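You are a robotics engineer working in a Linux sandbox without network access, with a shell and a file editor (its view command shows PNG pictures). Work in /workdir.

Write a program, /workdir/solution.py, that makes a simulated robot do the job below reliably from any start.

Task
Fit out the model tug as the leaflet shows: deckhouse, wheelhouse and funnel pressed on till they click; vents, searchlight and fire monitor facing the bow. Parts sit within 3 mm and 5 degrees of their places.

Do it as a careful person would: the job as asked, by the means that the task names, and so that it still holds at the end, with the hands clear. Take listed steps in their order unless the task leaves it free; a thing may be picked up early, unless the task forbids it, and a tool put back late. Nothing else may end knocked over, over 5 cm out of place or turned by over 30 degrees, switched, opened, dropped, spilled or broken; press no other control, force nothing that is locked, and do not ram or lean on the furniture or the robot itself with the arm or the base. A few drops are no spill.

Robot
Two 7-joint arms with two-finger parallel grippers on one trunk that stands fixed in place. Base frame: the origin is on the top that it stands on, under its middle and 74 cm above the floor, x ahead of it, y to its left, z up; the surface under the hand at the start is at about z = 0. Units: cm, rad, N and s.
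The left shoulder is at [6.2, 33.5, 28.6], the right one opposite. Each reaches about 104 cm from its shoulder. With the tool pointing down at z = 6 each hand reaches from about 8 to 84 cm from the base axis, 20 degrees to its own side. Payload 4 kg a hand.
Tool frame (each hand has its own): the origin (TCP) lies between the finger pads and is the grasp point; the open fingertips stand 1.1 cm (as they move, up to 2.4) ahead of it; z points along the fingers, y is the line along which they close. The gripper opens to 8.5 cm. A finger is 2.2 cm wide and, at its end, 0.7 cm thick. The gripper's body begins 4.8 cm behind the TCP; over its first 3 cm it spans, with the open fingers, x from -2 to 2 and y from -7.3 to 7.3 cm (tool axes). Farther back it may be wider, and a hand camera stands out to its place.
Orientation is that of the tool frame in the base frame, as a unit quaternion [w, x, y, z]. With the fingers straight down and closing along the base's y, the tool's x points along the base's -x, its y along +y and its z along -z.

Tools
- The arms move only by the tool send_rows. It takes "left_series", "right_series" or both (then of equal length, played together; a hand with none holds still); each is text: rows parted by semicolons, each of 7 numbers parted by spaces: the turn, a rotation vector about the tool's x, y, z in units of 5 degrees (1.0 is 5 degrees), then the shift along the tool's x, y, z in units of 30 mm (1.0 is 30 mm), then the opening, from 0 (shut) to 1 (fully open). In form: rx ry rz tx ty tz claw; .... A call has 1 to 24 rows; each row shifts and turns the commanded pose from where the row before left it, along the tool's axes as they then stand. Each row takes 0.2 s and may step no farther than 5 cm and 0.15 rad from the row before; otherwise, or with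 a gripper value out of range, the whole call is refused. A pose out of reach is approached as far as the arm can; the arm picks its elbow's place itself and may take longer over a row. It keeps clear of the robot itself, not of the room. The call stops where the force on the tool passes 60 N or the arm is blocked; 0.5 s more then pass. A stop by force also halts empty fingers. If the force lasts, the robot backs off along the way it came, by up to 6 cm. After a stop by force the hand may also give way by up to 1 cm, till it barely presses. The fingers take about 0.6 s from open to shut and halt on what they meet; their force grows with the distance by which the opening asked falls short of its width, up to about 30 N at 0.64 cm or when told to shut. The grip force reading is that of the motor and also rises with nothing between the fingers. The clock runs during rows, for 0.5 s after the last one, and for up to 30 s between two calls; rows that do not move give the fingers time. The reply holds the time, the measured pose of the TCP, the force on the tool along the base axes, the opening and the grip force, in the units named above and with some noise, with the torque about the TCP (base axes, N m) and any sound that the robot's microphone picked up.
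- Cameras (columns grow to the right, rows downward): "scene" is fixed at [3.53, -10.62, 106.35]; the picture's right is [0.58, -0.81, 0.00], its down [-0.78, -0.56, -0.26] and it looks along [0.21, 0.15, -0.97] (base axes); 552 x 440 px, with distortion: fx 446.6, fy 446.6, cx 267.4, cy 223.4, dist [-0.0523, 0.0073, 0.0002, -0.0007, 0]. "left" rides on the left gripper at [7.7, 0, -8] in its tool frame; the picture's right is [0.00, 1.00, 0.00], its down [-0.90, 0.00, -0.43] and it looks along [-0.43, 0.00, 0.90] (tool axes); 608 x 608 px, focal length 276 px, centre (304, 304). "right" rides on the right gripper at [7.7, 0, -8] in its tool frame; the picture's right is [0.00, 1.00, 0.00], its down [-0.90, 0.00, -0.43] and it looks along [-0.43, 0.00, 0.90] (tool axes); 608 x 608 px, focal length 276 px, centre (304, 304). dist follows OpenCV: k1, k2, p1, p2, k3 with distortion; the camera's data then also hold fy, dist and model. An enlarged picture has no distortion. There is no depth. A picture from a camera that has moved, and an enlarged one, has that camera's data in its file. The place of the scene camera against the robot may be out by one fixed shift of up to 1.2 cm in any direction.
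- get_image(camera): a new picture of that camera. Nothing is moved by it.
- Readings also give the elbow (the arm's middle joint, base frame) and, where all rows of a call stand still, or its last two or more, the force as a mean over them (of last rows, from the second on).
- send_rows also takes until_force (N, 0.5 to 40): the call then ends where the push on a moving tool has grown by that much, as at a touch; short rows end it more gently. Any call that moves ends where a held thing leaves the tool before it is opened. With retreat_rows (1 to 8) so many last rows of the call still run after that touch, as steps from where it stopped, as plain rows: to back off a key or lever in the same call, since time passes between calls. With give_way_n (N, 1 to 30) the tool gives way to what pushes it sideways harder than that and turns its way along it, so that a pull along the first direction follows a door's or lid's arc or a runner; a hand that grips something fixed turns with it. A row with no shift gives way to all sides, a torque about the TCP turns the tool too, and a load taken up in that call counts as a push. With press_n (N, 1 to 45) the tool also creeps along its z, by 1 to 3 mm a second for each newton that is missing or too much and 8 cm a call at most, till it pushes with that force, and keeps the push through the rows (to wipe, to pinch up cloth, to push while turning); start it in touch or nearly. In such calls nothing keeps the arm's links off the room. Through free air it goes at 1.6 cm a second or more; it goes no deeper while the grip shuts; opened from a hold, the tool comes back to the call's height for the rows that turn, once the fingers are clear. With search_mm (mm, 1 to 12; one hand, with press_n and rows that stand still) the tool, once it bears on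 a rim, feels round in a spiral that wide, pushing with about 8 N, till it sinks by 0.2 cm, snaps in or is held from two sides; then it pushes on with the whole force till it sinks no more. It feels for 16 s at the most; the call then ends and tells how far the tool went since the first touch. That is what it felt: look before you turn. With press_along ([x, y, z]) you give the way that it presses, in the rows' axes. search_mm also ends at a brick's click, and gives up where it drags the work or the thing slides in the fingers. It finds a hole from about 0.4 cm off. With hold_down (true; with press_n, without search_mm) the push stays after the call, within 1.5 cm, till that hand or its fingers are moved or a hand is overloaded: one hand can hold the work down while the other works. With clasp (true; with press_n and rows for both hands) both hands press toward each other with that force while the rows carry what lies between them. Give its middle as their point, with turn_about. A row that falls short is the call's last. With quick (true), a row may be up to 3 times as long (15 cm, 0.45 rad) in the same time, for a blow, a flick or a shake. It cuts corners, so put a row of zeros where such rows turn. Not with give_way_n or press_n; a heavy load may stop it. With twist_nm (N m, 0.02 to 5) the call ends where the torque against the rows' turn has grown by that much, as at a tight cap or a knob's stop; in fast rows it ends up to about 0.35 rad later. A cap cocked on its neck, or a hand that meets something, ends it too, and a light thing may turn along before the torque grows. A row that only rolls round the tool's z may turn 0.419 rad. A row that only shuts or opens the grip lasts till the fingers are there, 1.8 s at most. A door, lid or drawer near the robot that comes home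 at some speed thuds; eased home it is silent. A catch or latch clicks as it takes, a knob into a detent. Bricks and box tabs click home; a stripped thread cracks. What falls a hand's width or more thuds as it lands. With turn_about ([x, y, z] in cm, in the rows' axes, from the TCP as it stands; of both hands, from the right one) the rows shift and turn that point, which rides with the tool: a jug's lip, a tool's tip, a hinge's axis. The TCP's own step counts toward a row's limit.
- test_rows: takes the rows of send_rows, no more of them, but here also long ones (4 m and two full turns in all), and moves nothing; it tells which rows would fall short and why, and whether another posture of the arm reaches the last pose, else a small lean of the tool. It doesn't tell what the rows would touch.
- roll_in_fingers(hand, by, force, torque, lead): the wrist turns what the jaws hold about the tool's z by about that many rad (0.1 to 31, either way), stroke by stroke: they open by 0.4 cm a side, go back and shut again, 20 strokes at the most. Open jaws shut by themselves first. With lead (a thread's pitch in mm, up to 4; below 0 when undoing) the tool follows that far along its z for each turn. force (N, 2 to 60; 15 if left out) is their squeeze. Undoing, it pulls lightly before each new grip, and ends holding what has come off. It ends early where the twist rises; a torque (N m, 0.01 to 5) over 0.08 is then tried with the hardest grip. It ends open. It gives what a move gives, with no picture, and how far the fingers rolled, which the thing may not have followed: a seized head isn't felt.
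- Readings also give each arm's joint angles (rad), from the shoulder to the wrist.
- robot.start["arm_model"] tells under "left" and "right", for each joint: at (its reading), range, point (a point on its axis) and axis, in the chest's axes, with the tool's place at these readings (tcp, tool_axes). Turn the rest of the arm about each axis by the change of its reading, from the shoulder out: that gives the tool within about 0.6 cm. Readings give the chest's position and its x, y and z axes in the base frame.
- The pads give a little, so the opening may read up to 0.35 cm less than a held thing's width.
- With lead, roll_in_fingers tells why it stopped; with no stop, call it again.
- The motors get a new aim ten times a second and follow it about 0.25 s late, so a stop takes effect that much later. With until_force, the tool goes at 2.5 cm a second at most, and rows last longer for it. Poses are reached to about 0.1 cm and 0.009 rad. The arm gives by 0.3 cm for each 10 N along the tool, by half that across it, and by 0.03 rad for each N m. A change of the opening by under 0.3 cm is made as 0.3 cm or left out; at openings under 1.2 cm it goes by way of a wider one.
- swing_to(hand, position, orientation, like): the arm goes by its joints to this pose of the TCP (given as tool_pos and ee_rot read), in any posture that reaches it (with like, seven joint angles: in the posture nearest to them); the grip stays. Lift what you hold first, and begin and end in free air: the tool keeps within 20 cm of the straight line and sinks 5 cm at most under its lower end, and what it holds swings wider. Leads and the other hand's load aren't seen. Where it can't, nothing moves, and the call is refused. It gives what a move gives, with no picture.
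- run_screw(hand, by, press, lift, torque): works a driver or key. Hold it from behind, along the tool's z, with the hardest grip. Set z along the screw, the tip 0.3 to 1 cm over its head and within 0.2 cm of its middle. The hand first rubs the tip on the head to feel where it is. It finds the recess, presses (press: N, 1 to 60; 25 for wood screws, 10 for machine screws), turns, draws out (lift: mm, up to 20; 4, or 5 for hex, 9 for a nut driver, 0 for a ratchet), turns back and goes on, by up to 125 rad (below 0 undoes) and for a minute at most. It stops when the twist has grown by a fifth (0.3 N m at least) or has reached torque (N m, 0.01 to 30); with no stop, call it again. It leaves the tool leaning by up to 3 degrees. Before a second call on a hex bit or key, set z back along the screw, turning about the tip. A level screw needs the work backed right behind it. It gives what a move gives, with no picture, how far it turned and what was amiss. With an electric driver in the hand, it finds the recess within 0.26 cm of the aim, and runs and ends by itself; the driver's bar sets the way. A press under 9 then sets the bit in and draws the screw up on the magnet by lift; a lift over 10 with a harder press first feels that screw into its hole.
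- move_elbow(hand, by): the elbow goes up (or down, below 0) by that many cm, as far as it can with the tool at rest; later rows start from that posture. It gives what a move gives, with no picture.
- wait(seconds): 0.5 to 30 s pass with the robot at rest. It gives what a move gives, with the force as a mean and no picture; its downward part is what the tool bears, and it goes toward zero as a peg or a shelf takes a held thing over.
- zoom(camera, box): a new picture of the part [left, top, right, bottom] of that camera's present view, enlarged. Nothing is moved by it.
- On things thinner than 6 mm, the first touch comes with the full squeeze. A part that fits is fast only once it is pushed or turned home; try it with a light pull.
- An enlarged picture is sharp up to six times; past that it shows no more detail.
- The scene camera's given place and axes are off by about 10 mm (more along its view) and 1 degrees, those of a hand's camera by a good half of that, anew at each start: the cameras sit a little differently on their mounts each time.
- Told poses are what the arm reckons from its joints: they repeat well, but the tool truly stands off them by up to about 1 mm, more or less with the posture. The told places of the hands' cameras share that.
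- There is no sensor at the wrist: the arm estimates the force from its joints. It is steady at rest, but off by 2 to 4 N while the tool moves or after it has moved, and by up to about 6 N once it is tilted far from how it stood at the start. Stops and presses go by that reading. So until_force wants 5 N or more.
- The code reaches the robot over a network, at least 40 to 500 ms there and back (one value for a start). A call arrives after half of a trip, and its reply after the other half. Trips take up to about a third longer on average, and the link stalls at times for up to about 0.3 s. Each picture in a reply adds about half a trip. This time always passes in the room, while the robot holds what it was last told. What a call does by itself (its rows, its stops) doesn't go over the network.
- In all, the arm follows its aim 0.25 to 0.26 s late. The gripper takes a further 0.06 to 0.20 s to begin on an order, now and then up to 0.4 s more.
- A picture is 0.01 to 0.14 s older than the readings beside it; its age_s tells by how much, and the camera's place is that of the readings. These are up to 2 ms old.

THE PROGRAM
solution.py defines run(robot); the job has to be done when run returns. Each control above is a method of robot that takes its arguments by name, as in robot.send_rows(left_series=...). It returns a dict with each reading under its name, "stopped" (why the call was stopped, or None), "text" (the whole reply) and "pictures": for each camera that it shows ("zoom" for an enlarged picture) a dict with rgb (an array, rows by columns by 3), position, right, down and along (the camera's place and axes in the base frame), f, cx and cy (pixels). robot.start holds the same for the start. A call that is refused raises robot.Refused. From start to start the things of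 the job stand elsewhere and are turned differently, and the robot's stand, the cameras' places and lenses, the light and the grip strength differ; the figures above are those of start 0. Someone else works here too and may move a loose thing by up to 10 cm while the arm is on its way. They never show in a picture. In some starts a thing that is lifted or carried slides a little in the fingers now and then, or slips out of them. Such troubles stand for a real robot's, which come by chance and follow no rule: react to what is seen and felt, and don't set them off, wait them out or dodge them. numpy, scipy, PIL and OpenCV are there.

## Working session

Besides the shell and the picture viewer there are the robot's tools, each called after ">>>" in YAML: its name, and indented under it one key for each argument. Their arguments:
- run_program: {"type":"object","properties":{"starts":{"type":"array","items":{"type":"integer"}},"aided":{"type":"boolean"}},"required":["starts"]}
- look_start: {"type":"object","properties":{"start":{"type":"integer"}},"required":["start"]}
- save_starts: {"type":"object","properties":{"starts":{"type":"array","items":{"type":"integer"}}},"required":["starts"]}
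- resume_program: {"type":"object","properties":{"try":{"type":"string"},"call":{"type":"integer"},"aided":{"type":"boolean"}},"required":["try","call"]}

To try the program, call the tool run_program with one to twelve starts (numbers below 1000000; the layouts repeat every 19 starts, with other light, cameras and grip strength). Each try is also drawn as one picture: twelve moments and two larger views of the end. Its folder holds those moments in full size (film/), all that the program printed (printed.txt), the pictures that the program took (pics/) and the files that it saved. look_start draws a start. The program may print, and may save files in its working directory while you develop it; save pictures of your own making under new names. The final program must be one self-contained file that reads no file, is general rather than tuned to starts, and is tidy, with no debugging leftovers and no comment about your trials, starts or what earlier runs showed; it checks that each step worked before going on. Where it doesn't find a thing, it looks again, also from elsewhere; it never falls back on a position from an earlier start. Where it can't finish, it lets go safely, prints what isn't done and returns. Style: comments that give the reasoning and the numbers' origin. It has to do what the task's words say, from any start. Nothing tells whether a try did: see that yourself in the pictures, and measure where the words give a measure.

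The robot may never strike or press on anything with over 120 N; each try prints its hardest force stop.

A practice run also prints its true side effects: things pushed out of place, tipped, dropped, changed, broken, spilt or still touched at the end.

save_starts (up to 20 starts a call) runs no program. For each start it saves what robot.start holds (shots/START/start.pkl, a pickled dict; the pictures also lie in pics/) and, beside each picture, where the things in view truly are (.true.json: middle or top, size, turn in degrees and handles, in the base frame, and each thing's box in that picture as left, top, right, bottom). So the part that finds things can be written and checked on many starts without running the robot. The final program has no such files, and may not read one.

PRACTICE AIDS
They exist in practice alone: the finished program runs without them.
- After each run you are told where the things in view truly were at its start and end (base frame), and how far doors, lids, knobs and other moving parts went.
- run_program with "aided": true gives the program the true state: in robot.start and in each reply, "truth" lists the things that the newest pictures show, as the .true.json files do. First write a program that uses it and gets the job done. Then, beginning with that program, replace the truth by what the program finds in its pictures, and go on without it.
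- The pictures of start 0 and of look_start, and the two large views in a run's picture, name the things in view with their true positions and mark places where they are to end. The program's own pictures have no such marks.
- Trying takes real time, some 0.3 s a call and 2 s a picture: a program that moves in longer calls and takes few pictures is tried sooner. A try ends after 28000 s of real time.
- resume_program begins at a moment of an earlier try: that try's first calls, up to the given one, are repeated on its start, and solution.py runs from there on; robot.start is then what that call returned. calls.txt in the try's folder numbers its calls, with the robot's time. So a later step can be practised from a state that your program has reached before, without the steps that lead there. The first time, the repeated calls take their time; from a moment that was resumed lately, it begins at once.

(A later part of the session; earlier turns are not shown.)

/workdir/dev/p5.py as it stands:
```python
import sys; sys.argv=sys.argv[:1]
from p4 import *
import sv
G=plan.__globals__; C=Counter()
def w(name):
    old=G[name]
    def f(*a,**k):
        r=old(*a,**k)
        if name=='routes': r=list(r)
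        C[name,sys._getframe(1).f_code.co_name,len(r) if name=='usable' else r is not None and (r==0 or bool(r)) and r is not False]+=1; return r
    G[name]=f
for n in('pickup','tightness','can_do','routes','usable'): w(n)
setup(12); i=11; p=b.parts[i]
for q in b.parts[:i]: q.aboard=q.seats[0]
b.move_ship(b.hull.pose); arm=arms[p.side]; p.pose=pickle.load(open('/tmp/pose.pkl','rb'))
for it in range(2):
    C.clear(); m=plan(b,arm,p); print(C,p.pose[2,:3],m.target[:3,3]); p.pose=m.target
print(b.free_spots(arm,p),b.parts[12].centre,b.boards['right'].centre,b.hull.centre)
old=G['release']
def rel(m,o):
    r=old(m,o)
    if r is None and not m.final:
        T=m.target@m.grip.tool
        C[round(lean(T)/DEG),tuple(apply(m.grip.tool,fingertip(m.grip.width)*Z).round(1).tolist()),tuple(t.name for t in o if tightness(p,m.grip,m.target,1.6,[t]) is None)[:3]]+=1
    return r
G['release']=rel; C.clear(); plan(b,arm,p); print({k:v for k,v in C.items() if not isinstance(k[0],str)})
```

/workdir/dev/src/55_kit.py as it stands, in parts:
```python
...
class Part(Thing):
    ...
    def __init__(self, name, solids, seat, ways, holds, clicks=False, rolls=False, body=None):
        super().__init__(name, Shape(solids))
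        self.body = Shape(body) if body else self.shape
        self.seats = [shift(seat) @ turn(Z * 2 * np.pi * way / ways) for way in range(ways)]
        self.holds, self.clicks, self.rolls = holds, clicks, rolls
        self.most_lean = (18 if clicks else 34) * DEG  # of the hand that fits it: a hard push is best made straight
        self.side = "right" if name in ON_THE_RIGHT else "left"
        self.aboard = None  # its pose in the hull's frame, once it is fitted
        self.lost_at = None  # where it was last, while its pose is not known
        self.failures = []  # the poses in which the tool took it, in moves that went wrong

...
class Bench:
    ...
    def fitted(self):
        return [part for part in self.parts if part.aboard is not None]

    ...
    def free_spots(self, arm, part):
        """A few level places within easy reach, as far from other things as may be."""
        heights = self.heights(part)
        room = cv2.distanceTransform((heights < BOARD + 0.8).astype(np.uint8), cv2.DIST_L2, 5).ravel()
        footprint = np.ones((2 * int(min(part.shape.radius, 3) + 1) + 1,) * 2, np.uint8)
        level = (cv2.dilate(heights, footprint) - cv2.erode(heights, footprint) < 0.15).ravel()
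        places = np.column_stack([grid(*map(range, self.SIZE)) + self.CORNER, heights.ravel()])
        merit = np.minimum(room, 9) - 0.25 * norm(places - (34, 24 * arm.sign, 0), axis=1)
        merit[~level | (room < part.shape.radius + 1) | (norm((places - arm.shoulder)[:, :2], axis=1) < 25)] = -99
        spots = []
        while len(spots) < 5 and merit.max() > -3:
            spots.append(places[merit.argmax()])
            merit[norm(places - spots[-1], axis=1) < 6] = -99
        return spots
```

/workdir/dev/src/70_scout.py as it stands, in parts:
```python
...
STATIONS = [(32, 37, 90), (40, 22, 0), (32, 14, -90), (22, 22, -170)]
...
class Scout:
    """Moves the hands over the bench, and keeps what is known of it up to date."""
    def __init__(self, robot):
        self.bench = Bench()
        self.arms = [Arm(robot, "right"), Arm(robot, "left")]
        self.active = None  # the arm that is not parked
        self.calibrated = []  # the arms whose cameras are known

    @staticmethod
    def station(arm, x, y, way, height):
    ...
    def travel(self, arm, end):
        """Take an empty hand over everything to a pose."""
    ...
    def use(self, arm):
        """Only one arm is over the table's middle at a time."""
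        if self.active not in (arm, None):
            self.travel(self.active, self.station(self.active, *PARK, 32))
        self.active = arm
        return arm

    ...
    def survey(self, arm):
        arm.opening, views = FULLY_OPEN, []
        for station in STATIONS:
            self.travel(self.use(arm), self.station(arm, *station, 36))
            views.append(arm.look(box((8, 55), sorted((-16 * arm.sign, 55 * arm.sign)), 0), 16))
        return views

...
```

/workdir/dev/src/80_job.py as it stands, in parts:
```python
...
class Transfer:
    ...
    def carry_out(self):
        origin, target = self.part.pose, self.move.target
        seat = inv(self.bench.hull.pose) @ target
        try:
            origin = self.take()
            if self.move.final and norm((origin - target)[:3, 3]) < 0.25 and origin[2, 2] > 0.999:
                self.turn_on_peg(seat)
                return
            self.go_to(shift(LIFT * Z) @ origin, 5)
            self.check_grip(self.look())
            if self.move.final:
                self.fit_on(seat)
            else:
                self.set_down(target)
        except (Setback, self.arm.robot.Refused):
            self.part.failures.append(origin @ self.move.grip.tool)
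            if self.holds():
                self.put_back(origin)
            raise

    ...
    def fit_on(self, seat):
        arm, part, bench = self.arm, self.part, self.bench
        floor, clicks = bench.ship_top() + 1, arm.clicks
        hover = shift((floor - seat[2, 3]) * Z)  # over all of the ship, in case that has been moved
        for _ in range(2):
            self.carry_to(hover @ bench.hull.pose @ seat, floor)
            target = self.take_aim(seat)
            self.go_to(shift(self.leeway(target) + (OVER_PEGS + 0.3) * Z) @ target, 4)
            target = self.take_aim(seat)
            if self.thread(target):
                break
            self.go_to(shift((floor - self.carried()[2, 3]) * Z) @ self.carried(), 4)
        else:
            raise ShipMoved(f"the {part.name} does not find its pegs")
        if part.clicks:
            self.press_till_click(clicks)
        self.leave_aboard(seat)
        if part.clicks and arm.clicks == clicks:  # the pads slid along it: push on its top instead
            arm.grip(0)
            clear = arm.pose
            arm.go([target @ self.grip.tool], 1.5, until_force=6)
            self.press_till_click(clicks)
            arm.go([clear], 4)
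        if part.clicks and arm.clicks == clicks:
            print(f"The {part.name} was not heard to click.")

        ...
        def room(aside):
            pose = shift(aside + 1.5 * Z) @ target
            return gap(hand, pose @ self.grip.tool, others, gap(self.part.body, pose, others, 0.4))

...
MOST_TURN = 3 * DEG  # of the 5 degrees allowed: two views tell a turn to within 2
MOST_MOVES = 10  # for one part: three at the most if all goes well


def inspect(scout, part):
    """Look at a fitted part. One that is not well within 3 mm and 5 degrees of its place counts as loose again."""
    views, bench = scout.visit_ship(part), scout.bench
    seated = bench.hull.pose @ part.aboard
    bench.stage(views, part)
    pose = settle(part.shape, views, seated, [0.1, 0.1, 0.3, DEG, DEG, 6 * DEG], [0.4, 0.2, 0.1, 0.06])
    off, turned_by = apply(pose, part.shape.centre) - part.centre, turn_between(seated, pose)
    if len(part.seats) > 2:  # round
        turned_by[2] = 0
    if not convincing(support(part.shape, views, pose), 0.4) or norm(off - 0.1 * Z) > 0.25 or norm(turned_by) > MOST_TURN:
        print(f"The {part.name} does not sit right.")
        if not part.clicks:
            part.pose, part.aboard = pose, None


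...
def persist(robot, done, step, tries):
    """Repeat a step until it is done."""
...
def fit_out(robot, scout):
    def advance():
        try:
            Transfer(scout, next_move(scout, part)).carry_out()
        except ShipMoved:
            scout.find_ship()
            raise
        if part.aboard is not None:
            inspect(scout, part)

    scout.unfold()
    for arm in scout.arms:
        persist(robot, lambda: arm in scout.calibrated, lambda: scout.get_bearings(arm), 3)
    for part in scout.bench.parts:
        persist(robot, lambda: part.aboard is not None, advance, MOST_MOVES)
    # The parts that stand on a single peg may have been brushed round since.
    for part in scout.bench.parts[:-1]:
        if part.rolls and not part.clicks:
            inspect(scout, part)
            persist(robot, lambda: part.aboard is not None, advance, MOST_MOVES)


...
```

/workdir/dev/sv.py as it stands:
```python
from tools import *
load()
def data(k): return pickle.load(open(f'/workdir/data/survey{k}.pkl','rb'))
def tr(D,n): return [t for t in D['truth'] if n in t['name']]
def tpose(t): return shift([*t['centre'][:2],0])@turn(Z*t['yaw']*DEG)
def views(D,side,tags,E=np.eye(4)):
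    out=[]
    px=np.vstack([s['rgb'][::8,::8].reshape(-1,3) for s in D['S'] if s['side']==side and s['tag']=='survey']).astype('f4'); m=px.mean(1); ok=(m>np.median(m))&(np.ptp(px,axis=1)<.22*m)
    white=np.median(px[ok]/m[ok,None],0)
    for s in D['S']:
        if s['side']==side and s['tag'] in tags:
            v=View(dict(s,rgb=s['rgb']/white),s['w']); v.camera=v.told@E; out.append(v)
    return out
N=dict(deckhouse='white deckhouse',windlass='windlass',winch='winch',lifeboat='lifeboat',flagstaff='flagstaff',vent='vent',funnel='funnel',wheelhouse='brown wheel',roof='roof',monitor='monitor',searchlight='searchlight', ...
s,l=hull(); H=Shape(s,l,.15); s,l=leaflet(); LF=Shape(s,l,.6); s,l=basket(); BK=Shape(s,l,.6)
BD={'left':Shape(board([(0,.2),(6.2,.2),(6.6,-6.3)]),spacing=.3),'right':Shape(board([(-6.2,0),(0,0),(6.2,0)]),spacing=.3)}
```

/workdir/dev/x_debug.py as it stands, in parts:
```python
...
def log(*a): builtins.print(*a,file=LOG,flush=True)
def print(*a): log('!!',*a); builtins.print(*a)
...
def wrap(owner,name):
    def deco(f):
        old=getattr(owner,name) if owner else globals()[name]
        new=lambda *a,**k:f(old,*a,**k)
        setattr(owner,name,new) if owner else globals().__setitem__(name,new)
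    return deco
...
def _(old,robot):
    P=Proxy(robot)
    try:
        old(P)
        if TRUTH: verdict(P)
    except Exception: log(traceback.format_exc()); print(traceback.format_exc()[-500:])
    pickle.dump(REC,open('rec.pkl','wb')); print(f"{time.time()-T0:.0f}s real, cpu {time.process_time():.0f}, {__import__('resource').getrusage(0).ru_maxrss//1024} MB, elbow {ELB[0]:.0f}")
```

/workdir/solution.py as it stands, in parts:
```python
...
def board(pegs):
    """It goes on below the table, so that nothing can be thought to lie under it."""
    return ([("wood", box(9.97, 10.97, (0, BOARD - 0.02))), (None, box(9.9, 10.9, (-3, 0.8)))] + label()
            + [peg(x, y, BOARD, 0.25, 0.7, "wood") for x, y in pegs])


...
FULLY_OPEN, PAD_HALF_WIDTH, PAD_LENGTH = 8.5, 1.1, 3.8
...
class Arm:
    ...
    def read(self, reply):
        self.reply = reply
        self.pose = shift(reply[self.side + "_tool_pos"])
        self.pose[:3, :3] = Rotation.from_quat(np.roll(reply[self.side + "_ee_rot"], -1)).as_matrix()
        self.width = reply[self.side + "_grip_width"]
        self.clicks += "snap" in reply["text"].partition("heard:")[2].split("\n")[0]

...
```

```bash
cd /workdir/dev && cat src/30_view.py src/40_search.py; awk 'length>125' src/*.py | wc -l; awk 'length>130' src/*.py | wc -l; python3 -m pyflakes --version
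```

```text
# ---------------------------------------------------------------- pictures

# Lightness and two colour differences. The latter weigh more, since shadows hardly change them.
OPPONENT = np.array([[0.33, 0.34, 0.33], [0.8, -0.8, 0], [0.35, 0.35, -0.7]], np.float32)
STEPS = 64  # to a grey level: pictures are kept as short integers, to save memory
SHARPEST = 0.9  # the least blur, in pixels
FAINT = 0.045  # a step of this share of the lightness counts as half an edge; the cameras' grain is about 0.01


class View:
    """A picture of a hand camera, with what is known to stand in it."""

    def __init__(self, picture, opening):
        rgb = np.asarray(picture["rgb"], np.float32)
        self.size = np.array(rgb.shape[1::-1])
        self.lightness = np.percentile(rgb[::8, ::8].mean(2), 75)
        self._smooth = {SHARPEST: cv2.GaussianBlur(cv2.transform(rgb, OPPONENT * STEPS).astype(np.int16), (0, 0), SHARPEST)}
        self.f = picture["f"]
        # The told centre counts from the picture's corner, an array from its first pixel's middle.
        self.centre = np.array([picture["cx"], picture["cy"]]) - 0.5
        along = unit(np.array(picture["along"], float))
        right = unit(np.cross(picture["down"], along))
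        self.told = frame(right, np.cross(along, right), along, picture["position"])
        self.camera = self.told
        self.hand = (gripper(round(opening, 1), whole=False), self.told @ inv(MOUNT))
        self.stage([])

    def stage(self, things):
        """Name the things, each a shape and its pose, that may hide others."""
        self.screens = [self.hand] + things
        self._covered = None

    def covered(self):
        """A mask of the pixels that the staged things account for."""
        if self._covered is None:
            self._covered = np.zeros(self.size[::-1], np.uint8)
            for shape, pose in self.screens:
                for solid in shape.solids:
                    seen = apply(inv(self.camera) @ pose, solid)
                    if seen[:, 2].max() > 1:
                        cv2.fillConvexPoly(self._covered, cv2.convexHull(self.pixels(seen).astype(np.int32)), 1)
            self._covered[[0, -1]] = self._covered[:, [0, -1]] = 1
            self._covered = cv2.dilate(self._covered, np.ones((7, 7), np.uint8))
        return self._covered

    def pixels(self, points):
        """Columns and rows of points that are given in the camera's frame."""
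        return self.centre + self.f * points[..., :2] / np.maximum(points[..., 2:], 0.5)

    def project(self, points):
        return self.pixels(apply(inv(self.camera), points))

    def shows(self, points, apart_from=None):
        """Which points of the base frame are in the picture and behind none of its screens."""
        pixels = self.project(points)
        shown = ((pixels > 3) & (pixels < self.size - 4)).all(1)
        for shape, pose in self.screens:
            if shape is not apart_from and shown.any():
                back = inv(pose)
                shown[shown] = ~shape.hides(apply(back, points[shown]), apply(back, self.camera[:3, 3]), -0.06)
        return shown

    def sample(self, pixels, blur=SHARPEST):
        """The opponent channels at rows of pixels."""
        if blur not in self._smooth:
            self._smooth[blur] = cv2.GaussianBlur(self._smooth[SHARPEST], (0, 0), np.sqrt(blur ** 2 - SHARPEST ** 2))
        return sample(self._smooth[blur], pixels) / np.float32(STEPS)

    def slopes(self, pixels, first, second, blur):
        """The slopes along two directions, as the heights of steps that would cause them, and the lightness."""
        a, b, c, d = (self.sample(pixels + i * first + j * second, blur) for i, j in grid((0.9, -0.9), (0.9, -0.9)))
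        scale = step_width(blur) / 3.6
        return scale * norm(a + b - c - d, axis=2), scale * norm(a - b + c - d, axis=2), (a + b + c + d)[..., 0] / 4

    @cached_property
    def edges(self):
        """The picture's edge pixels, their directions and their strengths from 0 to 1."""
        smooth = self._smooth[SHARPEST]
        by_column, by_row = (cv2.Sobel(smooth, -1, *way, scale=step_width(SHARPEST) / STEPS) for way in ((1, 0), (0, 1)))
        rows, columns = np.nonzero(cv2.Canny(by_column, by_row, 30, 50, L2gradient=True))
        doubled = (((by_column[rows, columns] + 1j * by_row[rows, columns]) / 8) ** 2).sum(1)
        contrast = np.abs(doubled) / (FAINT * (smooth[rows, columns, 0] / STEPS + 20)) ** 2
        along = np.angle(-doubled) / 2
        return np.column_stack([columns, rows]), np.column_stack([np.cos(along), np.sin(along)]), contrast / (1 + contrast)

    def has_colour(self, pixels, colours):
        """How well, from 0 to 1, rows of pixels agree with colours."""
        light, redness, yellowness = np.moveaxis(self.sample(pixels) / np.float32(self.lightness), -1, 0)
        redness, yellowness, light = redness / 0.8 / (light + 0.1), yellowness / 0.7 / (light + 0.1), light + 0.01
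        red, yellow, tolerance, darkest, lightest = np.moveaxis(np.array(list(COLOURS.values()), np.float32)[colours], -1, 0)
        off = ((redness - red) ** 2 + (yellowness - yellow) ** 2) / tolerance ** 2
        return 1 / (1 + off ** 3 + (darkest / light) ** 6 + (light / lightest) ** 6)


def step_width(blur):
    """A step's height over its steepest slope, after a blur and the camera's own of about one pixel."""
    return float(np.hypot(blur, 1) * np.sqrt(2 * np.pi))


def sample(image, pixels):
    return cv2.remap(image, pixels.astype(np.float32), None, cv2.INTER_LINEAR, borderMode=cv2.BORDER_REPLICATE)


class EdgeMatch:
    """The edges that a picture has across a shape's outline, within a reach (cm) of it."""

    def __init__(self, shape, view, in_camera, reach, count=300):
        points, tangents, length = shape.outline(inv(in_camera)[:3, 3], count)
        shown = view.shows(apply(view.camera @ in_camera, points), shape)
        self.view, self.points = view, points[shown]
        self.share = shown.sum() / max(len(shown), 1)
        self.length = length * self.share
        if not self.length:
            return
        seen = apply(in_camera, self.points)
        self.origins = view.pixels(seen)
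        along = unit(view.pixels(seen + 0.01 * tangents[shown] @ in_camera[:3, :3].T) - self.origins)
        self.normals = along[:, ::-1] * [1, -1]
        self.scale = view.f / max(np.median(seen[:, 2]), 1)  # pixels in a cm
        self.reach = max(reach * self.scale, 4)
        blur = min((SHARPEST, 2, 3.5), key=lambda b: abs(b - self.reach / 12))
        steps = np.linspace(-self.reach, self.reach, 2 * int(np.clip(1.5 * self.reach / blur, 8, 30)) + 1)
        lines = self.origins[:, None] + steps[:, None] * self.normals[:, None]
        across, lengthwise, light = view.slopes(lines, self.normals[:, None], along[:, None], blur)
        before, here, after = across[:, :-2], across[:, 1:-1], across[:, 2:]
        # An edge counts where it runs the outline's way.
        contrast = (np.maximum(across ** 2 - 5 * lengthwise ** 2, 0) / (FAINT * (light + 20)) ** 2)[:, 1:-1]
        strength = contrast / (1 + contrast) * ((here > before) & (here >= after))
        strength *= np.sqrt(here / (across.max(1, keepdims=True) + 1e-6))
        places = steps[1:-1] + (steps[1] - steps[0]) * (after - before) / np.maximum(2 * (2 * here - before - after), 1e-6)
        best = np.argsort(-strength, axis=1)[:, :3]
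        self.strengths = np.take_along_axis(strength, best, 1)
        self.places = np.take_along_axis(places, best, 1) * (self.strengths > 0)

    def offsets(self, in_camera):
        """How far, in pixels, the outline's points have gone along their normals in another pose."""
        return ((self.view.pixels(apply(in_camera, self.points)) - self.origins) * self.normals).sum(1)

    def pull(self, offsets, width):
        """For each point: the way to the edges within about a width (pixels), and how much is there."""
        gaps = self.places - offsets[:, None]
        weights = self.strengths * np.exp(-0.5 * (gaps / width) ** 2)
        return (weights * gaps).sum(1) / (weights.sum(1) + 1e-9), weights.sum(1)


def fit(pairs, place, spread, reaches, count=300):
    """Find the numbers x that lay shapes' outlines on the pictures' edges.

    pairs lists (shape, view); place(x) gives each shape's pose in its view's camera; spread
    tells how far each number is expected to be from 0. The search narrows through reaches (cm).
    """
    spread = np.asarray(spread, float)
    x = np.zeros(len(spread))
    for reach in reaches:
        poses = place(x)
        tried = [place(x + 1e-4 * step) for step in np.eye(len(x))]
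        matches = []
        for i, (shape, view) in enumerate(pairs):
            match = EdgeMatch(shape, view, poses[i], reach, count)
            if match.length:
                matches.append((match, np.column_stack([match.offsets(t[i]) for t in tried]) / 1e-4))
        change = np.zeros(len(x))
        for narrowing in (0.6, 0.5, 0.4, 0.3, 0.25, 0.2):
            normal, right = np.diag(spread ** -2), -(x + change) / spread ** 2
            for match, slopes in matches:
                gaps, found = match.pull(slopes @ change, narrowing * match.reach)
                # Neighbouring points err together: a whole outline counts as 100 measurements.
                weights = found / (found + 0.3) * 100 / count / (narrowing * match.reach) ** 2
                normal = normal + slopes.T @ (slopes * weights[:, None])
                right = right + slopes.T @ (weights * gaps)
            change += np.linalg.solve(normal, right)
        x = x + change
    return x


# ---------------------------------------------------------------- finding things
# Views are redrawn as a camera at the same place would see them looking straight down. In such a
# chart a thing that slides over the table keeps its look, so one template serves for many places.

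EDGE_WAYS = 8
Evidence = namedtuple("Evidence", "score outline colours shown")


def from_above(rays, tangents):
    """For rays from the camera: how far they run per cm down, and which way their tangents lie in a chart."""
    runs = rays[..., :2] / np.maximum(-rays[..., 2:], 0.2 * norm(rays, axis=-1, keepdims=True))
    along = tangents[..., :2] + runs * tangents[..., 2:]
    return runs, np.arctan2(along[..., 1], along[..., 0]) / np.pi * EDGE_WAYS


def chart(view, corner, size, step, colours):
    """Layers, from 0 to 1, for edges of each direction and for some colours; and which cells are not covered.

    The cell (i, j) is where rays run by (corner + (i, j)) * step per cm down.
    """
    axes = view.camera[:3, :3]
    pixels, along, strengths = view.edges
    runs, ways = from_above((pixels - view.centre) / view.f @ axes.T[:2] + axes.T[2], along @ axes.T[:2])
    cells = np.round(runs / step).astype(int) - corner
    inside = ((cells >= 0) & (cells < size)).all(1) & (view.covered()[pixels[:, 1], pixels[:, 0]] == 0)
    cells, ways, strengths = cells[inside], ways[inside], strengths[inside]
    layers = np.zeros((EDGE_WAYS + len(colours), *size), np.float32)
    for way in np.round(ways) + [[-1], [0], [1]]:
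        np.maximum.at(layers, (way.astype(int) % EDGE_WAYS, *cells.T), strengths * np.clip(1.5 - abs(way - ways), 0, 1))

    rays = np.pad((grid(range(3 * size[0]), range(3 * size[1])) / 3 - 1 / 3 + corner) * step, ((0, 0), (0, 1)), constant_values=-1)
    pixels = view.pixels(10 * rays @ axes).reshape(3 * size[0], 3 * size[1], 2)
    for layer, agreement in zip(layers[EDGE_WAYS:], view.has_colour(pixels, colours[:, None, None])):
        layer[:] = cv2.dilate(agreement, None)[1::3, 1::3]
    return layers, sample(view.covered(), pixels[1::3, 1::3]) == 0


def slide(shape, views, poses, cell, span):
    """Each pose slid over the table, by up to span cells, to where it suits the views best; and its score."""
    turns, centres = poses[:, :3, :3].astype(np.float32), poses[:, :3, :3] @ shape.centre + poses[:, :3, 3]
    colours = np.unique(shape.skin_colours[shape.skin_colours >= 0])
    scores = 0
    for view in views:
        eye = view.camera[:3, 3]
        templates = shape.templates[(((eye - centres)[:, None] @ turns)[:, 0] @ VIEWPOINTS.T).argmax(1)]
        rays = templates[..., :3] @ turns.swapaxes(1, 2) + (poses[:, None, :3, 3] - eye).astype(np.float32)
        runs, ways = from_above(rays, templates[..., 3:6] @ turns.swapaxes(1, 2))
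        layer = np.where(templates[..., 6] < 0, np.round(ways).astype(int) % EDGE_WAYS,
                         EDGE_WAYS + np.searchsorted(colours, templates[..., 6]))
        step = cell / np.average(-rays[..., 2], weights=templates[..., 7])
        cells = np.round(runs / step).astype(int).reshape(-1, 2).T
        corner = cells.min(1)
        layers, free = chart(view, corner - span, cells.max(1) - corner + 2 * span + 1, step, colours)
        layers = np.array([np.maximum(one, 0.55 * cv2.dilate(one, None)) for one in layers])
        # What is found all around is no evidence: edges in a clutter, or white on a grey table.
        layers[:EDGE_WAYS] -= 0.25 + 0.4 * layers[:EDGE_WAYS].mean(0)
        layers[EDGE_WAYS:] -= np.maximum(layers[EDGE_WAYS:].mean((1, 2), keepdims=True), 0.6)
        windows = sliding_window_view(layers * free, (2 * span + 1,) * 2, axis=(1, 2))
        used, columns = np.unique(np.ravel_multi_index((layer.ravel(), *(cells - corner[:, None])), windows.shape[:3]),
                                  return_inverse=True)
        weights = csr_matrix((templates[..., 7].ravel(), columns, np.arange(len(poses) + 1) * layer.shape[1]))
        scores = scores + weights @ windows[np.unravel_index(used, windows.shape[:3])].reshape(len(used), -1)
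    poses = poses.copy()
    poses[:, :2, 3] += cell * grid(*[range(-span, span + 1)] * 2)[scores.argmax(1)]
    return poses, scores.max(1) / len(views)


def likely_spots(shape, views, middle, reach, count):
    """The places within a reach of the middle where the views show most edges and most of the shape's colours."""
    cell = 0.4
    span = int(reach / cell)
    colours, shares = np.unique(shape.skin_colours[shape.skin_colours >= 0], return_counts=True)
    blur, evidence = 0.45 * shape.radius / cell, 0
    for view in views:
        eye = view.camera[:3, 3]
        layers, free = chart(view, np.round((middle - eye)[:2] / cell).astype(int) - span, [2 * span + 1] * 2,
                             cell / (eye - middle)[2], colours)
        near = np.array([cv2.GaussianBlur(one * free, (0, 0), blur) for one in layers])
        around = np.array([cv2.GaussianBlur(one, (0, 0), 2 * blur) for one in layers[EDGE_WAYS:]])
        # A part has edges of all directions, where a board's side has one; and its colours stand out.
        evidence += np.sqrt(np.median(near[:EDGE_WAYS], axis=0)
                            + 0.4 * np.average((near[EDGE_WAYS:] - around).clip(0), axis=0, weights=shares))
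    places = middle + np.pad(cell * grid(*[range(-span, span + 1)] * 2), ((0, 0), (0, 1)))
    evidence, spots = evidence.ravel(), []
    for _ in range(count):
        spots.append(places[evidence.argmax()])
        evidence[norm(places - spots[-1], axis=1) < 0.6 * shape.radius + 1.3] = -1
    return spots


def resting(shape, turns, spot, levels):
    """Poses with these turns that have their centre over a spot and their lowest point on each of the levels."""
    poses = np.tile(np.eye(4), (len(levels), len(turns), 1, 1))
    poses[..., :3, :3] = turns
    poses[..., :2, 3] = spot[:2] - (turns @ shape.centre)[:, :2]
    poses[..., 2, 3] = np.array(levels)[:, None] - (turns[:, 2] @ shape.corners.T).min(1)
    return poses.reshape(-1, 4, 4)


def distinct(shape, poses, scores, apart, count):
    """The best poses, leaving out those whose points lie within a distance of a better one's."""
    marks = (shape.centre + 0.7 * shape.radius * np.eye(3)) @ poses[:, :3, :3].swapaxes(1, 2) + poses[:, None, :3, 3]
    scores, best = scores.copy(), []
    while len(best) < count and scores.max() > -9:
        best.append(scores.argmax())
        scores[norm(marks - marks[best[-1]], axis=2).max(1) < apart] = -9
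    return poses[best]


def headings(count):
    return Rotation.from_rotvec(np.outer(np.arange(count) * 2 * np.pi / count, Z)).as_matrix()


ANY_TURN = np.vstack([headings(16) @ tip_onto(up, Z)[:3, :3] for up in [Z, *directions(70)]])
SMALL_TURNS = np.vstack([np.zeros(3), directions(14)])


def over_ground(shape, poses, ground):
    """How far a shape floats in each of some poses; below 0 it has sunk in.

    ground lists the things, each with the level of its top, that it may lie on besides the table.
    """
    points = shape.corners[::len(shape.corners) // 24 + 1] @ poses[:, :3, :3].swapaxes(1, 2) + poses[:, None, :3, 3]
    gaps = points[..., 2].min(1)
    for thing, _ in ground:
        distances = thing.shape.distance(apply(inv(thing.pose), points.reshape(-1, 3)))
        gaps = np.minimum(gaps, distances.reshape(len(poses), -1).min(1))
    return gaps


def search(shape, views, spots, ground, count):
    """The likeliest few poses of a loose part that lies anyhow near one of the spots, from coarse to fine."""
    levels = sorted({0, *(level for _, level in ground)})

    def attempt(poses, cell, span):
        poses, scores = slide(shape, views, poses, cell, span)
        return poses, scores - 0.3 * np.maximum(np.abs(over_ground(shape, poses, ground)) - cell - 0.2, 0)

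    coarse = [attempt(resting(shape, ANY_TURN, spot, levels), shape.radius / 8, 7) for spot in spots]
    coarse.sort(key=lambda found: -found[1].max())
    fine = []
    for poses, scores in coarse[:3]:
        cell = shape.radius / 8
        if scores.max() > coarse[0][1].max() - 0.2:
            for swing, kept in ((0.2, 40), (0.12, 24), (0.07, 12)):
                best = distinct(shape, poses, scores, max(2 * cell, 0.2 * shape.radius), kept)
                cell = max(0.6 * cell, 0.06)
                turns = Rotation.from_rotvec(swing * SMALL_TURNS).as_matrix()
                poses, scores = attempt(np.vstack([resting(shape, turns @ pose[:3, :3], apply(pose, shape.centre), levels)
                                                   for pose in best]), cell, 2)
            fine.append((poses, scores))
    return distinct(shape, *map(np.concatenate, zip(*fine)), 0.4 * shape.radius, count)


def search_upright(shape, views, spot):
    """The likeliest pose, each way round, of a big thing that stands on the table within 15 cm of a spot."""
    level = [shape.corners[:, 2].min()]
    coarse, coarse_scores = slide(shape, views, resting(shape, headings(120), spot, level), 0.9, 17)
    alike = coarse[:, :3, 0] @ coarse[coarse_scores.argmax(), :3, 0]
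    found = []
    for chosen in (alike > -0.9, alike <= -0.9):
        poses, scores = coarse[chosen], coarse_scores[chosen]
        for cell, swing, kept in ((0.55, 1.5 * DEG, 16), (0.35, 0.8 * DEG, 6)):
            turns = Rotation.from_rotvec(np.outer(swing * np.arange(-2, 3), Z)).as_matrix()
            poses = np.vstack([resting(shape, turns @ pose[:3, :3], apply(pose, shape.centre), level)
                               for pose in distinct(shape, poses, scores, 5 * cell, kept)])
            poses, scores = slide(shape, views, poses, cell, 5)
        found.append(poses[scores.argmax()])
    return found


def support(shape, views, pose):
    """How well views bear out a pose: a score, the shares of outline and colours found, and the share in sight.

    Any straight edge suits one side of a part, so the outline's best side in each view is left out.
    """
    lengths, areas, in_sight = np.full(2, 1e-9), np.full(2, 1e-9), 0
    for view in views:
        match = EdgeMatch(shape, view, inv(view.camera) @ pose, 0.15)
        in_sight += match.share / len(views)
        if match.length:
            found = np.minimum(match.pull(np.zeros(len(match.points)), max(0.05 * match.scale, 1.3))[1], 1)
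            outward = match.normals * np.sign(((match.origins - match.origins.mean(0)) * match.normals).sum(1, keepdims=True))
            sides = outward @ outward.T > np.cos(25 * DEG)
            rest = ~sides[(sides @ found).argmax()]
            lengths += match.length * np.array([(found * rest).mean(), rest.mean()])
        points, colours, area = shape.face(apply(inv(pose), view.camera[:3, 3]), 300)
        shown = view.shows(apply(pose, points), shape)
        if shown.any():
            agreement = view.has_colour(view.project(apply(pose, points[shown]))[None], colours[shown])
            areas += area * shown.mean() * np.array([agreement.mean(), 1])
    score = (lengths @ [1, -0.2] + areas @ [1, -0.95] * 2) / len(views)
    return Evidence(score, lengths[0] / (lengths[1] + 1e-3), areas[0] / (areas[1] + 1e-3), in_sight)


def convincing(evidence, outline=0.45):
    """From near by, a thing in its true pose shows over half of its outline and colours; a chance match a third."""
    return evidence.outline > outline and evidence.colours > 0.35


def likeliest(shape, views, poses):
    return max(((pose, support(shape, views, pose)) for pose in poses), key=lambda pair: pair[1],
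               default=(None, Evidence(0, 0, 0, 0)))


def settle(shape, views, pose, spread, reaches, axes=None):
    """The pose near a given one in which a shape's outline lies on the views' edges.

    The spread is along the shape's own axes or those of another pose.
    """
    pivot = frame(*(pose if axes is None else axes)[:3, :3].T, apply(pose, shape.centre))
    within = inv(pivot) @ pose

    def place(x):
        return [inv(view.camera) @ nudged(pivot, x) @ within for view in views]

    return nudged(pivot, fit([(shape, view) for view in views], place, spread, reaches)) @ within


def settle_level(shape, views, pose, slack, swing, reaches):
    """The same for a thing that can only have slid and turned on the table."""
    return settle(shape, views, pose, [slack, slack, 1e-3, 1e-4, 1e-4, swing], reaches, np.eye(4))


def calibrate(views, things, guess, reaches):
    """How a hand's camera sits on its mount, from views of things that stand flat on the table; and their poses.

    The arm's told poses are a little off too: the hand may lean in all views, and each has a hair of its own.
    """
    def unpack(x):
        moves, hairs = x[8:8 + 3 * len(things)].reshape(-1, 3), x[8 + 3 * len(things):].reshape(-1, 2)
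        error, lean = nudged(guess, x), turn((*x[6:8], 0))
        poses = [pose @ shift((a, b, 0)) @ turn(Z * c) for (_, pose), (a, b, c) in zip(things, moves)]
        cameras = [about(view.hand[1][:3, 3], lean) @ view.told @ error @ shift((*hair, 0)) for view, hair in zip(views, hairs)]
        return error, poses, cameras

    def place(x):
        _, poses, cameras = unpack(x)
        return [inv(camera) @ pose for camera in cameras for pose in poses]

    spread = [0.8, 0.8, 1] + [DEG] * 3 + [0.3 * DEG] * 2 + [0.5, 0.5, 2 * DEG] * len(things) + [0.04] * 2 * len(views)
    error, poses, cameras = unpack(fit([(shape, view) for view in views for shape, _ in things], place, spread, reaches, 600))
    for view, camera in zip(views, cameras):
        view.camera = camera
    return error, poses
16
6
python3.13: No module named pyflakes
```

```bash
cd /workdir/dev && export OMP_NUM_THREADS=1; python3 p5.py
```

```text
Counter({('tightness', 'pickup', False): 213, ('pickup', 'best_move', False): 71, ('tightness', '<genexpr>', False): 22, ('tightness', 'plan', True): 14, ('tightness', 'release', True): 4, ('tightness', 'pickup', True): 3, ('pickup', 'best_move', True): 3, ('tightness', '<genexpr>', True): 2, ('routes', 'can_do', True): 2, ('usable', 'plan', 1): 1, ('usable', 'plan', 58): 1, ('usable', 'plan_aside', 1111): 1, ('can_do', 'best_move', True): 1}) [ 0.054 -0.998  0.04 ] [ 32.927 -16.41    0.549]
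Counter({('tightness', 'pickup', False): 123, ('tightness', 'release', False): 103, ('pickup', 'best_move', False): 47, ('tightness', 'pickup', True): 15, ('pickup', 'best_move', True): 15, ('tightness', 'plan', True): 14, ('tightness', '<genexpr>', False): 5, ('tightness', '<genexpr>', True): 2, ('tightness', 'plan', False): 2, ('routes', 'can_do', True): 2, ('usable', 'plan', 1): 1, ('usable', 'plan', 58): 1, ('usable', 'plan_aside', 1111): 1, ('tightness', 'release', True): 1, ('can_do', 'best_move', True): 1}) [ 0.054 -0.998  0.04 ] [ 32.927 -16.41    0.549]
[array([ 34., -17.,   0.]), array([ 28., -17.,   0.]), array([ 39.  , -37.  ,   0.88]), array([ 45., -35.,   0.]), array([ 39.   , -22.   ,   0.879])] [ 33.465 -28.234   5.91 ] [ 29.868 -29.927  -0.701] [25.077 -3.697  3.838]
{(48, (0.0, -0.3, 1.4), ('hull', 'leaflet')): 1, (48, (0.0, -0.3, 1.4), ('windlass', 'hull')): 3, (48, (0.0, -0.3, 1.4), ('leaflet',)): 7, (48, (0.0, -0.3, 1.4), ('deckhouse', 'windlass', 'wheelhouse')): 2, (48, (0.0, -0.3, 1.0), ('hull', 'leaflet')): 1, (48, (0.0, -0.3, 1.0), ('windlass', 'hull')): 2, (48, (0.0, -0.3, 1.4), ('right board', 'mast')): 3, (48, (0.0, -0.3, 1.4), ('deckhouse', 'windlass', 'winch')): 1, (48, (0.0, -0.3, 1.0), ('right board', 'leaflet')): 1, (48, (0.0, -0.3, 1.4), ('deckhouse', 'windlass', 'funnel')): 2, (48, (0.0, -0.3, 1.0), ('deckhouse', 'windlass', 'wheelhouse')): 2, (48, (0.0, -0.3, 1.4), ('right board', 'mast', 'leaflet')): 1, (48, (0.0, -0.3, 1.0), ('deckhouse', 'windlass', 'hull')): 1, (48, (0.0, -0.3, 1.4), ('deckhouse', 'winch', 'lifeboat')): 1, (48, (0.0, -0.3, 1.0), ('right board', 'mast')): 5, (48, (0.0, -0.3, 1.0), ('leaflet',)): 6, (48, (0.0, -0.3, 1.0), ('deckhouse', 'windlass', 'port vent')): 1, (48, (0.0, -0.3, 1.0), ('deckhouse', 'windlass', 'winch')):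 1, (48, (0.0, -0.3, 1.0), ('right board', 'mast', 'leaflet')): 1, (48, (0.0, -0.3, 1.0), ('deckhouse', 'winch', 'lifeboat')): 1, (48, (0.0, -0.3, 1.4), ('mast',)): 3, (48, (0.0, -0.3, 1.4), ('deckhouse', 'winch', 'starboard vent')): 1, (48, (0.0, -0.3, 1.4), ('lifeboat', 'hull')): 1, (48, (0.0, -0.3, 1.0), ('deckhouse', 'winch', 'starboard vent')): 1, (48, (0.0, -0.3, 1.0), ('deckhouse', 'windlass', 'funnel')): 1, (48, (0.0, -0.3, 1.4), ('right board',)): 1, (48, (0.0, -0.3, 1.0), ('right board',)): 1, (56, (0.0, -0.3, 1.3), ('left board', 'right board', 'deckhouse')): 19, (56, (0.0, -0.1, 1.6), ('left board', 'right board', 'deckhouse')): 19, (56, (0.0, -0.3, 1.3), ('leaflet',)): 3, (56, (0.0, -0.1, 1.6), ('leaflet',)): 3, (56, (0.0, -0.3, 1.3), ('right board', 'mast')): 1, (56, (0.0, -0.1, 1.6), ('right board', 'mast')): 1, (56, (0.0, -0.3, 1.3), ('windlass', 'hull')): 1, (56, (0.0, -0.1, 1.6), ('windlass', 'hull')): 1, (56, (0.0, -0.3, 1.3), ('deckhouse', 'windlass', 'funnel')): 1, (56, (0.0, -0.1, 1.6), ('deckhouse', 'windlass', 'funnel')): 1, (2, (0.2, 0.3, 1.2), ('right board',)): 1}
```

```bash
cd /workdir/dev && export OMP_NUM_THREADS=1; sed -i 's/while len(spots) < 5 and/while len(spots) < 10 and/' src/55_kit.py; python3 p5.py | cut -c1-700 | head -3; cat tools.py; (python3 p3.py 31 near 200 > /tmp/p3a.txt 2>&1 & python3 p3.py 32 deck 200 > /tmp/p3b.txt 2>&1; wait); wc -l /tmp/p3a.txt /tmp/p3b.txt; grep "NONE\|LOOP\|Error" /tmp/p3a.txt /tmp/p3b.txt
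```

```text
Counter({('tightness', 'pickup', False): 213, ('pickup', 'best_move', False): 71, ('tightness', '<genexpr>', False): 22, ('tightness', 'plan', True): 14, ('tightness', 'release', True): 4, ('tightness', 'pickup', True): 3, ('pickup', 'best_move', True): 3, ('tightness', '<genexpr>', True): 2, ('routes', 'can_do', True): 2, ('usable', 'plan', 1): 1, ('usable', 'plan', 58): 1, ('usable', 'plan_aside', 1111): 1, ('can_do', 'best_move', True): 1}) [ 0.054 -0.998  0.04 ] [ 32.927 -16.41    0.549]
Counter({('tightness', 'pickup', False): 114, ('pickup', 'best_move', False): 45, ('tightness', 'release', False): 39, ('tightness', 'pickup', True): 2, ('pickup', 'best_move', True): 2, ('routes', 'can_do', True): 2, ('tightness', '<genexpr>', True): 1, ('usable', 'plan', 1): 1, ('usable', 'plan', 58): 1, ('tightness', 'release', True): 1, ('can_do', 'best_move', True): 1}) [ 0.054 -0.998  0.04 ] [ 33.    -38.04    0.879]
[array([ 34., -17.,   0.]), array([ 28., -17.,   0.]), array([ 39.  , -37.  ,   0.88]), array([ 45., -35.,   0.]), array([ 39.   , -22.   ,   0.879]), array([ 33.   , -38.   ,   0.879]), array([ 37., -43.,   0.]), array([ 29., -43.,   0.]), array([ 44., -41.,   0.]), array([ 51., -36.,   0.])] [ 33.465 -28.234   5.91 ] [ 29.868 -29.927  -0.701] [25.077 -3.697  3.838]
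import sys,glob,pickle,json,time,os
sys.path.insert(0,'/workdir/dev')
from mont import montage
def load(*skip):
    g=sys._getframe(1).f_globals
    for f in sorted(glob.glob('/workdir/dev/src/*.py')):
        if not any(s in f for s in skip): exec(compile(open(f).read(),f,'exec'),g)
    exec(compile(open('/workdir/dev/draw.py').read(),'draw.py','exec'),g)
    g['np'].set_printoptions(suppress=True,linewidth=200,precision=3)
  20 /tmp/p3a.txt
  38 /tmp/p3b.txt
  58 total
/tmp/p3b.txt:14 fire monitor [ 2.2 -2.2  8.6] [-0.2  1.  -0. ] NONE 14s
/tmp/p3b.txt:17 searchlight [-2.6  2.   8.6] [0.1 1.  0. ] NONE 35s
/tmp/p3b.txt:16 searchlight [8.1 2.  6.2] [0.1 1.  0. ] NONE 39s
```

```bash
cd /workdir/dev && cat ed.py && cat > /tmp/e.py <<'E'
from ed import *
J='src/80_job.py'
import os
def s(f,a,b):
    t=open(f).read(); assert t.count(a)==1,(f,a,t.count(a)); open(f,'w').write(t.replace(a,b))
s(J,"        except (Setback, self.arm.robot.Refused):\n            self.part.failures","        except Exception:\n            self.part.failures")
s(J,'''        if part.clicks and arm.clicks == clicks:
            print(f"The {part.name} was not heard to click.")
''','''        if part.clicks and arm.clicks == clicks:
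            part.flaw = "was not heard to click"
''')
s(J,'''        print(f"The {part.name} does not sit right.")
        if not part.clicks:
            part.pose, part.aboard = pose, None
''','''        if part.clicks:  # a pull on it would lift the ship
            part.flaw = "does not sit right"
        else:
            print(f"The {part.name} needs setting right.")
            part.pose, part.aboard = pose, None
''')
t=open(J).read(); i=t.index("    for part in scout.bench.parts:\n        persist(robot, lambda: part.aboard")
open(J,'w').write(t[:i]+'''    parts = scout.bench.parts
    for _ in range(MOST_ROUNDS):
        for part in parts:
            persist(robot, lambda: part.aboard is not None, advance, MOST_MOVES)
        # What only stands on its pegs may have been brushed since. The parts on the roof vouch for that.
        for part in parts:
            if not part.clicks and part.name != "roof":
                inspect(scout, part)
        if scout.bench.fitted() == parts:
            return


def run(robot):
    scout = Scout(robot)
    try:
        fit_out(robot, scout)
    except Exception as error:  # whatever it was, the part in hand has been put down
        print(f"Stopped: {error}.")
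    try:
        scout.use(None)
    except (Setback, robot.Refused) as setback:
        print(f"The hand is not parked: {setback}.")
    undone = [f"the {part.name} {part.flaw or 'is not in its place'}" for part in scout.bench.parts
              if part.flaw or part.aboard is None]
    print(f"Not done: {'; '.join(undone)}." if undone else "The tug is fitted out.")
''')
s(J,"MOST_MOVES = 10  # for one part: three at the most if all goes well\n","MOST_MOVES = 10  # for one part: four at the most if all goes well\nMOST_ROUNDS = 4  # of setting parts right, since that may in turn disturb a neighbour\n")
s('src/55_kit.py',"        self.lost_at = None  #","        self.flaw = None  # what is wrong with it there, if that cannot be mended\n        self.lost_at = None  #")
S='src/70_scout.py'
s(S,'''        arm.opening, views = FULLY_OPEN, []
        for station in STATIONS:
            self.travel(self.use(arm), self.station(arm, *station, 36))
''','''        """Four views of an arm's half of the table. When they have to be taken again, it is from other places."""
        arm.opening, views, again = FULLY_OPEN, [], self.surveys[arm] % 3
        self.surveys[arm] += 1
        for x, y, way in STATIONS:
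            self.travel(self.use(arm), self.station(arm, x - 1.5 * again, y, way + 10 * again, 36 - 1.5 * again))
''')
s(S,"        self.calibrated = []  # the arms whose cameras are known\n","        self.calibrated = []  # the arms whose cameras are known\n        self.surveys = Counter()\n")
G='src/10_geometry.py'
t=open(G).read()
open(G,'w').write('''"""Fits out the model tug, part by part in the leaflet's order.

All things are found by laying solid models of them on the edges and colours in the hand cameras'
pictures; each camera is first calibrated on the hull and a board. A part that cannot be fitted as
it lies is stood up, or moved to where there is room. It is watched in the fingers, lined up in a
view that shows both it and its pegs, threaded on by feel, pressed home and inspected. When a step
fails, the part is put down, looked for again and planned for anew.

The file goes from the ground up: poses, shapes, the kit, the robot's shape, pictures, finding
things, arms, what is where, choosing a grip, getting about, handling a part, and the job.
"""

'''+t)
E
PYTHONPATH=. python3 /tmp/e.py && cat > x_again.py <<'E'
@wrap(Scout,'__init__')
def _(old,s,r):
    old(s,r); k=int(abs(r.start['left_tool_pos'][0])*100)%3; log('AGAIN',k)
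    for a in s.arms: s.surveys[a]=k
E
python3 mk.py x_debug.py x_again.py && python3 -c "
import ast;ast.parse(open('/workdir/solution.py').read())"
```

```text
def sub(f,a,b,n=1):
    t=open(f).read(); assert t.count(a)>=1,(f,a); open(f,'w').write(t.replace(a,b) if n==0 else t.replace(a,b,n))
def block(f,start,end,new):
    t=open(f).read(); a=t.index(start); b=t.index(end,a+1) if end else len(t); open(f,'w').write(t[:a]+new+t[b:])
```

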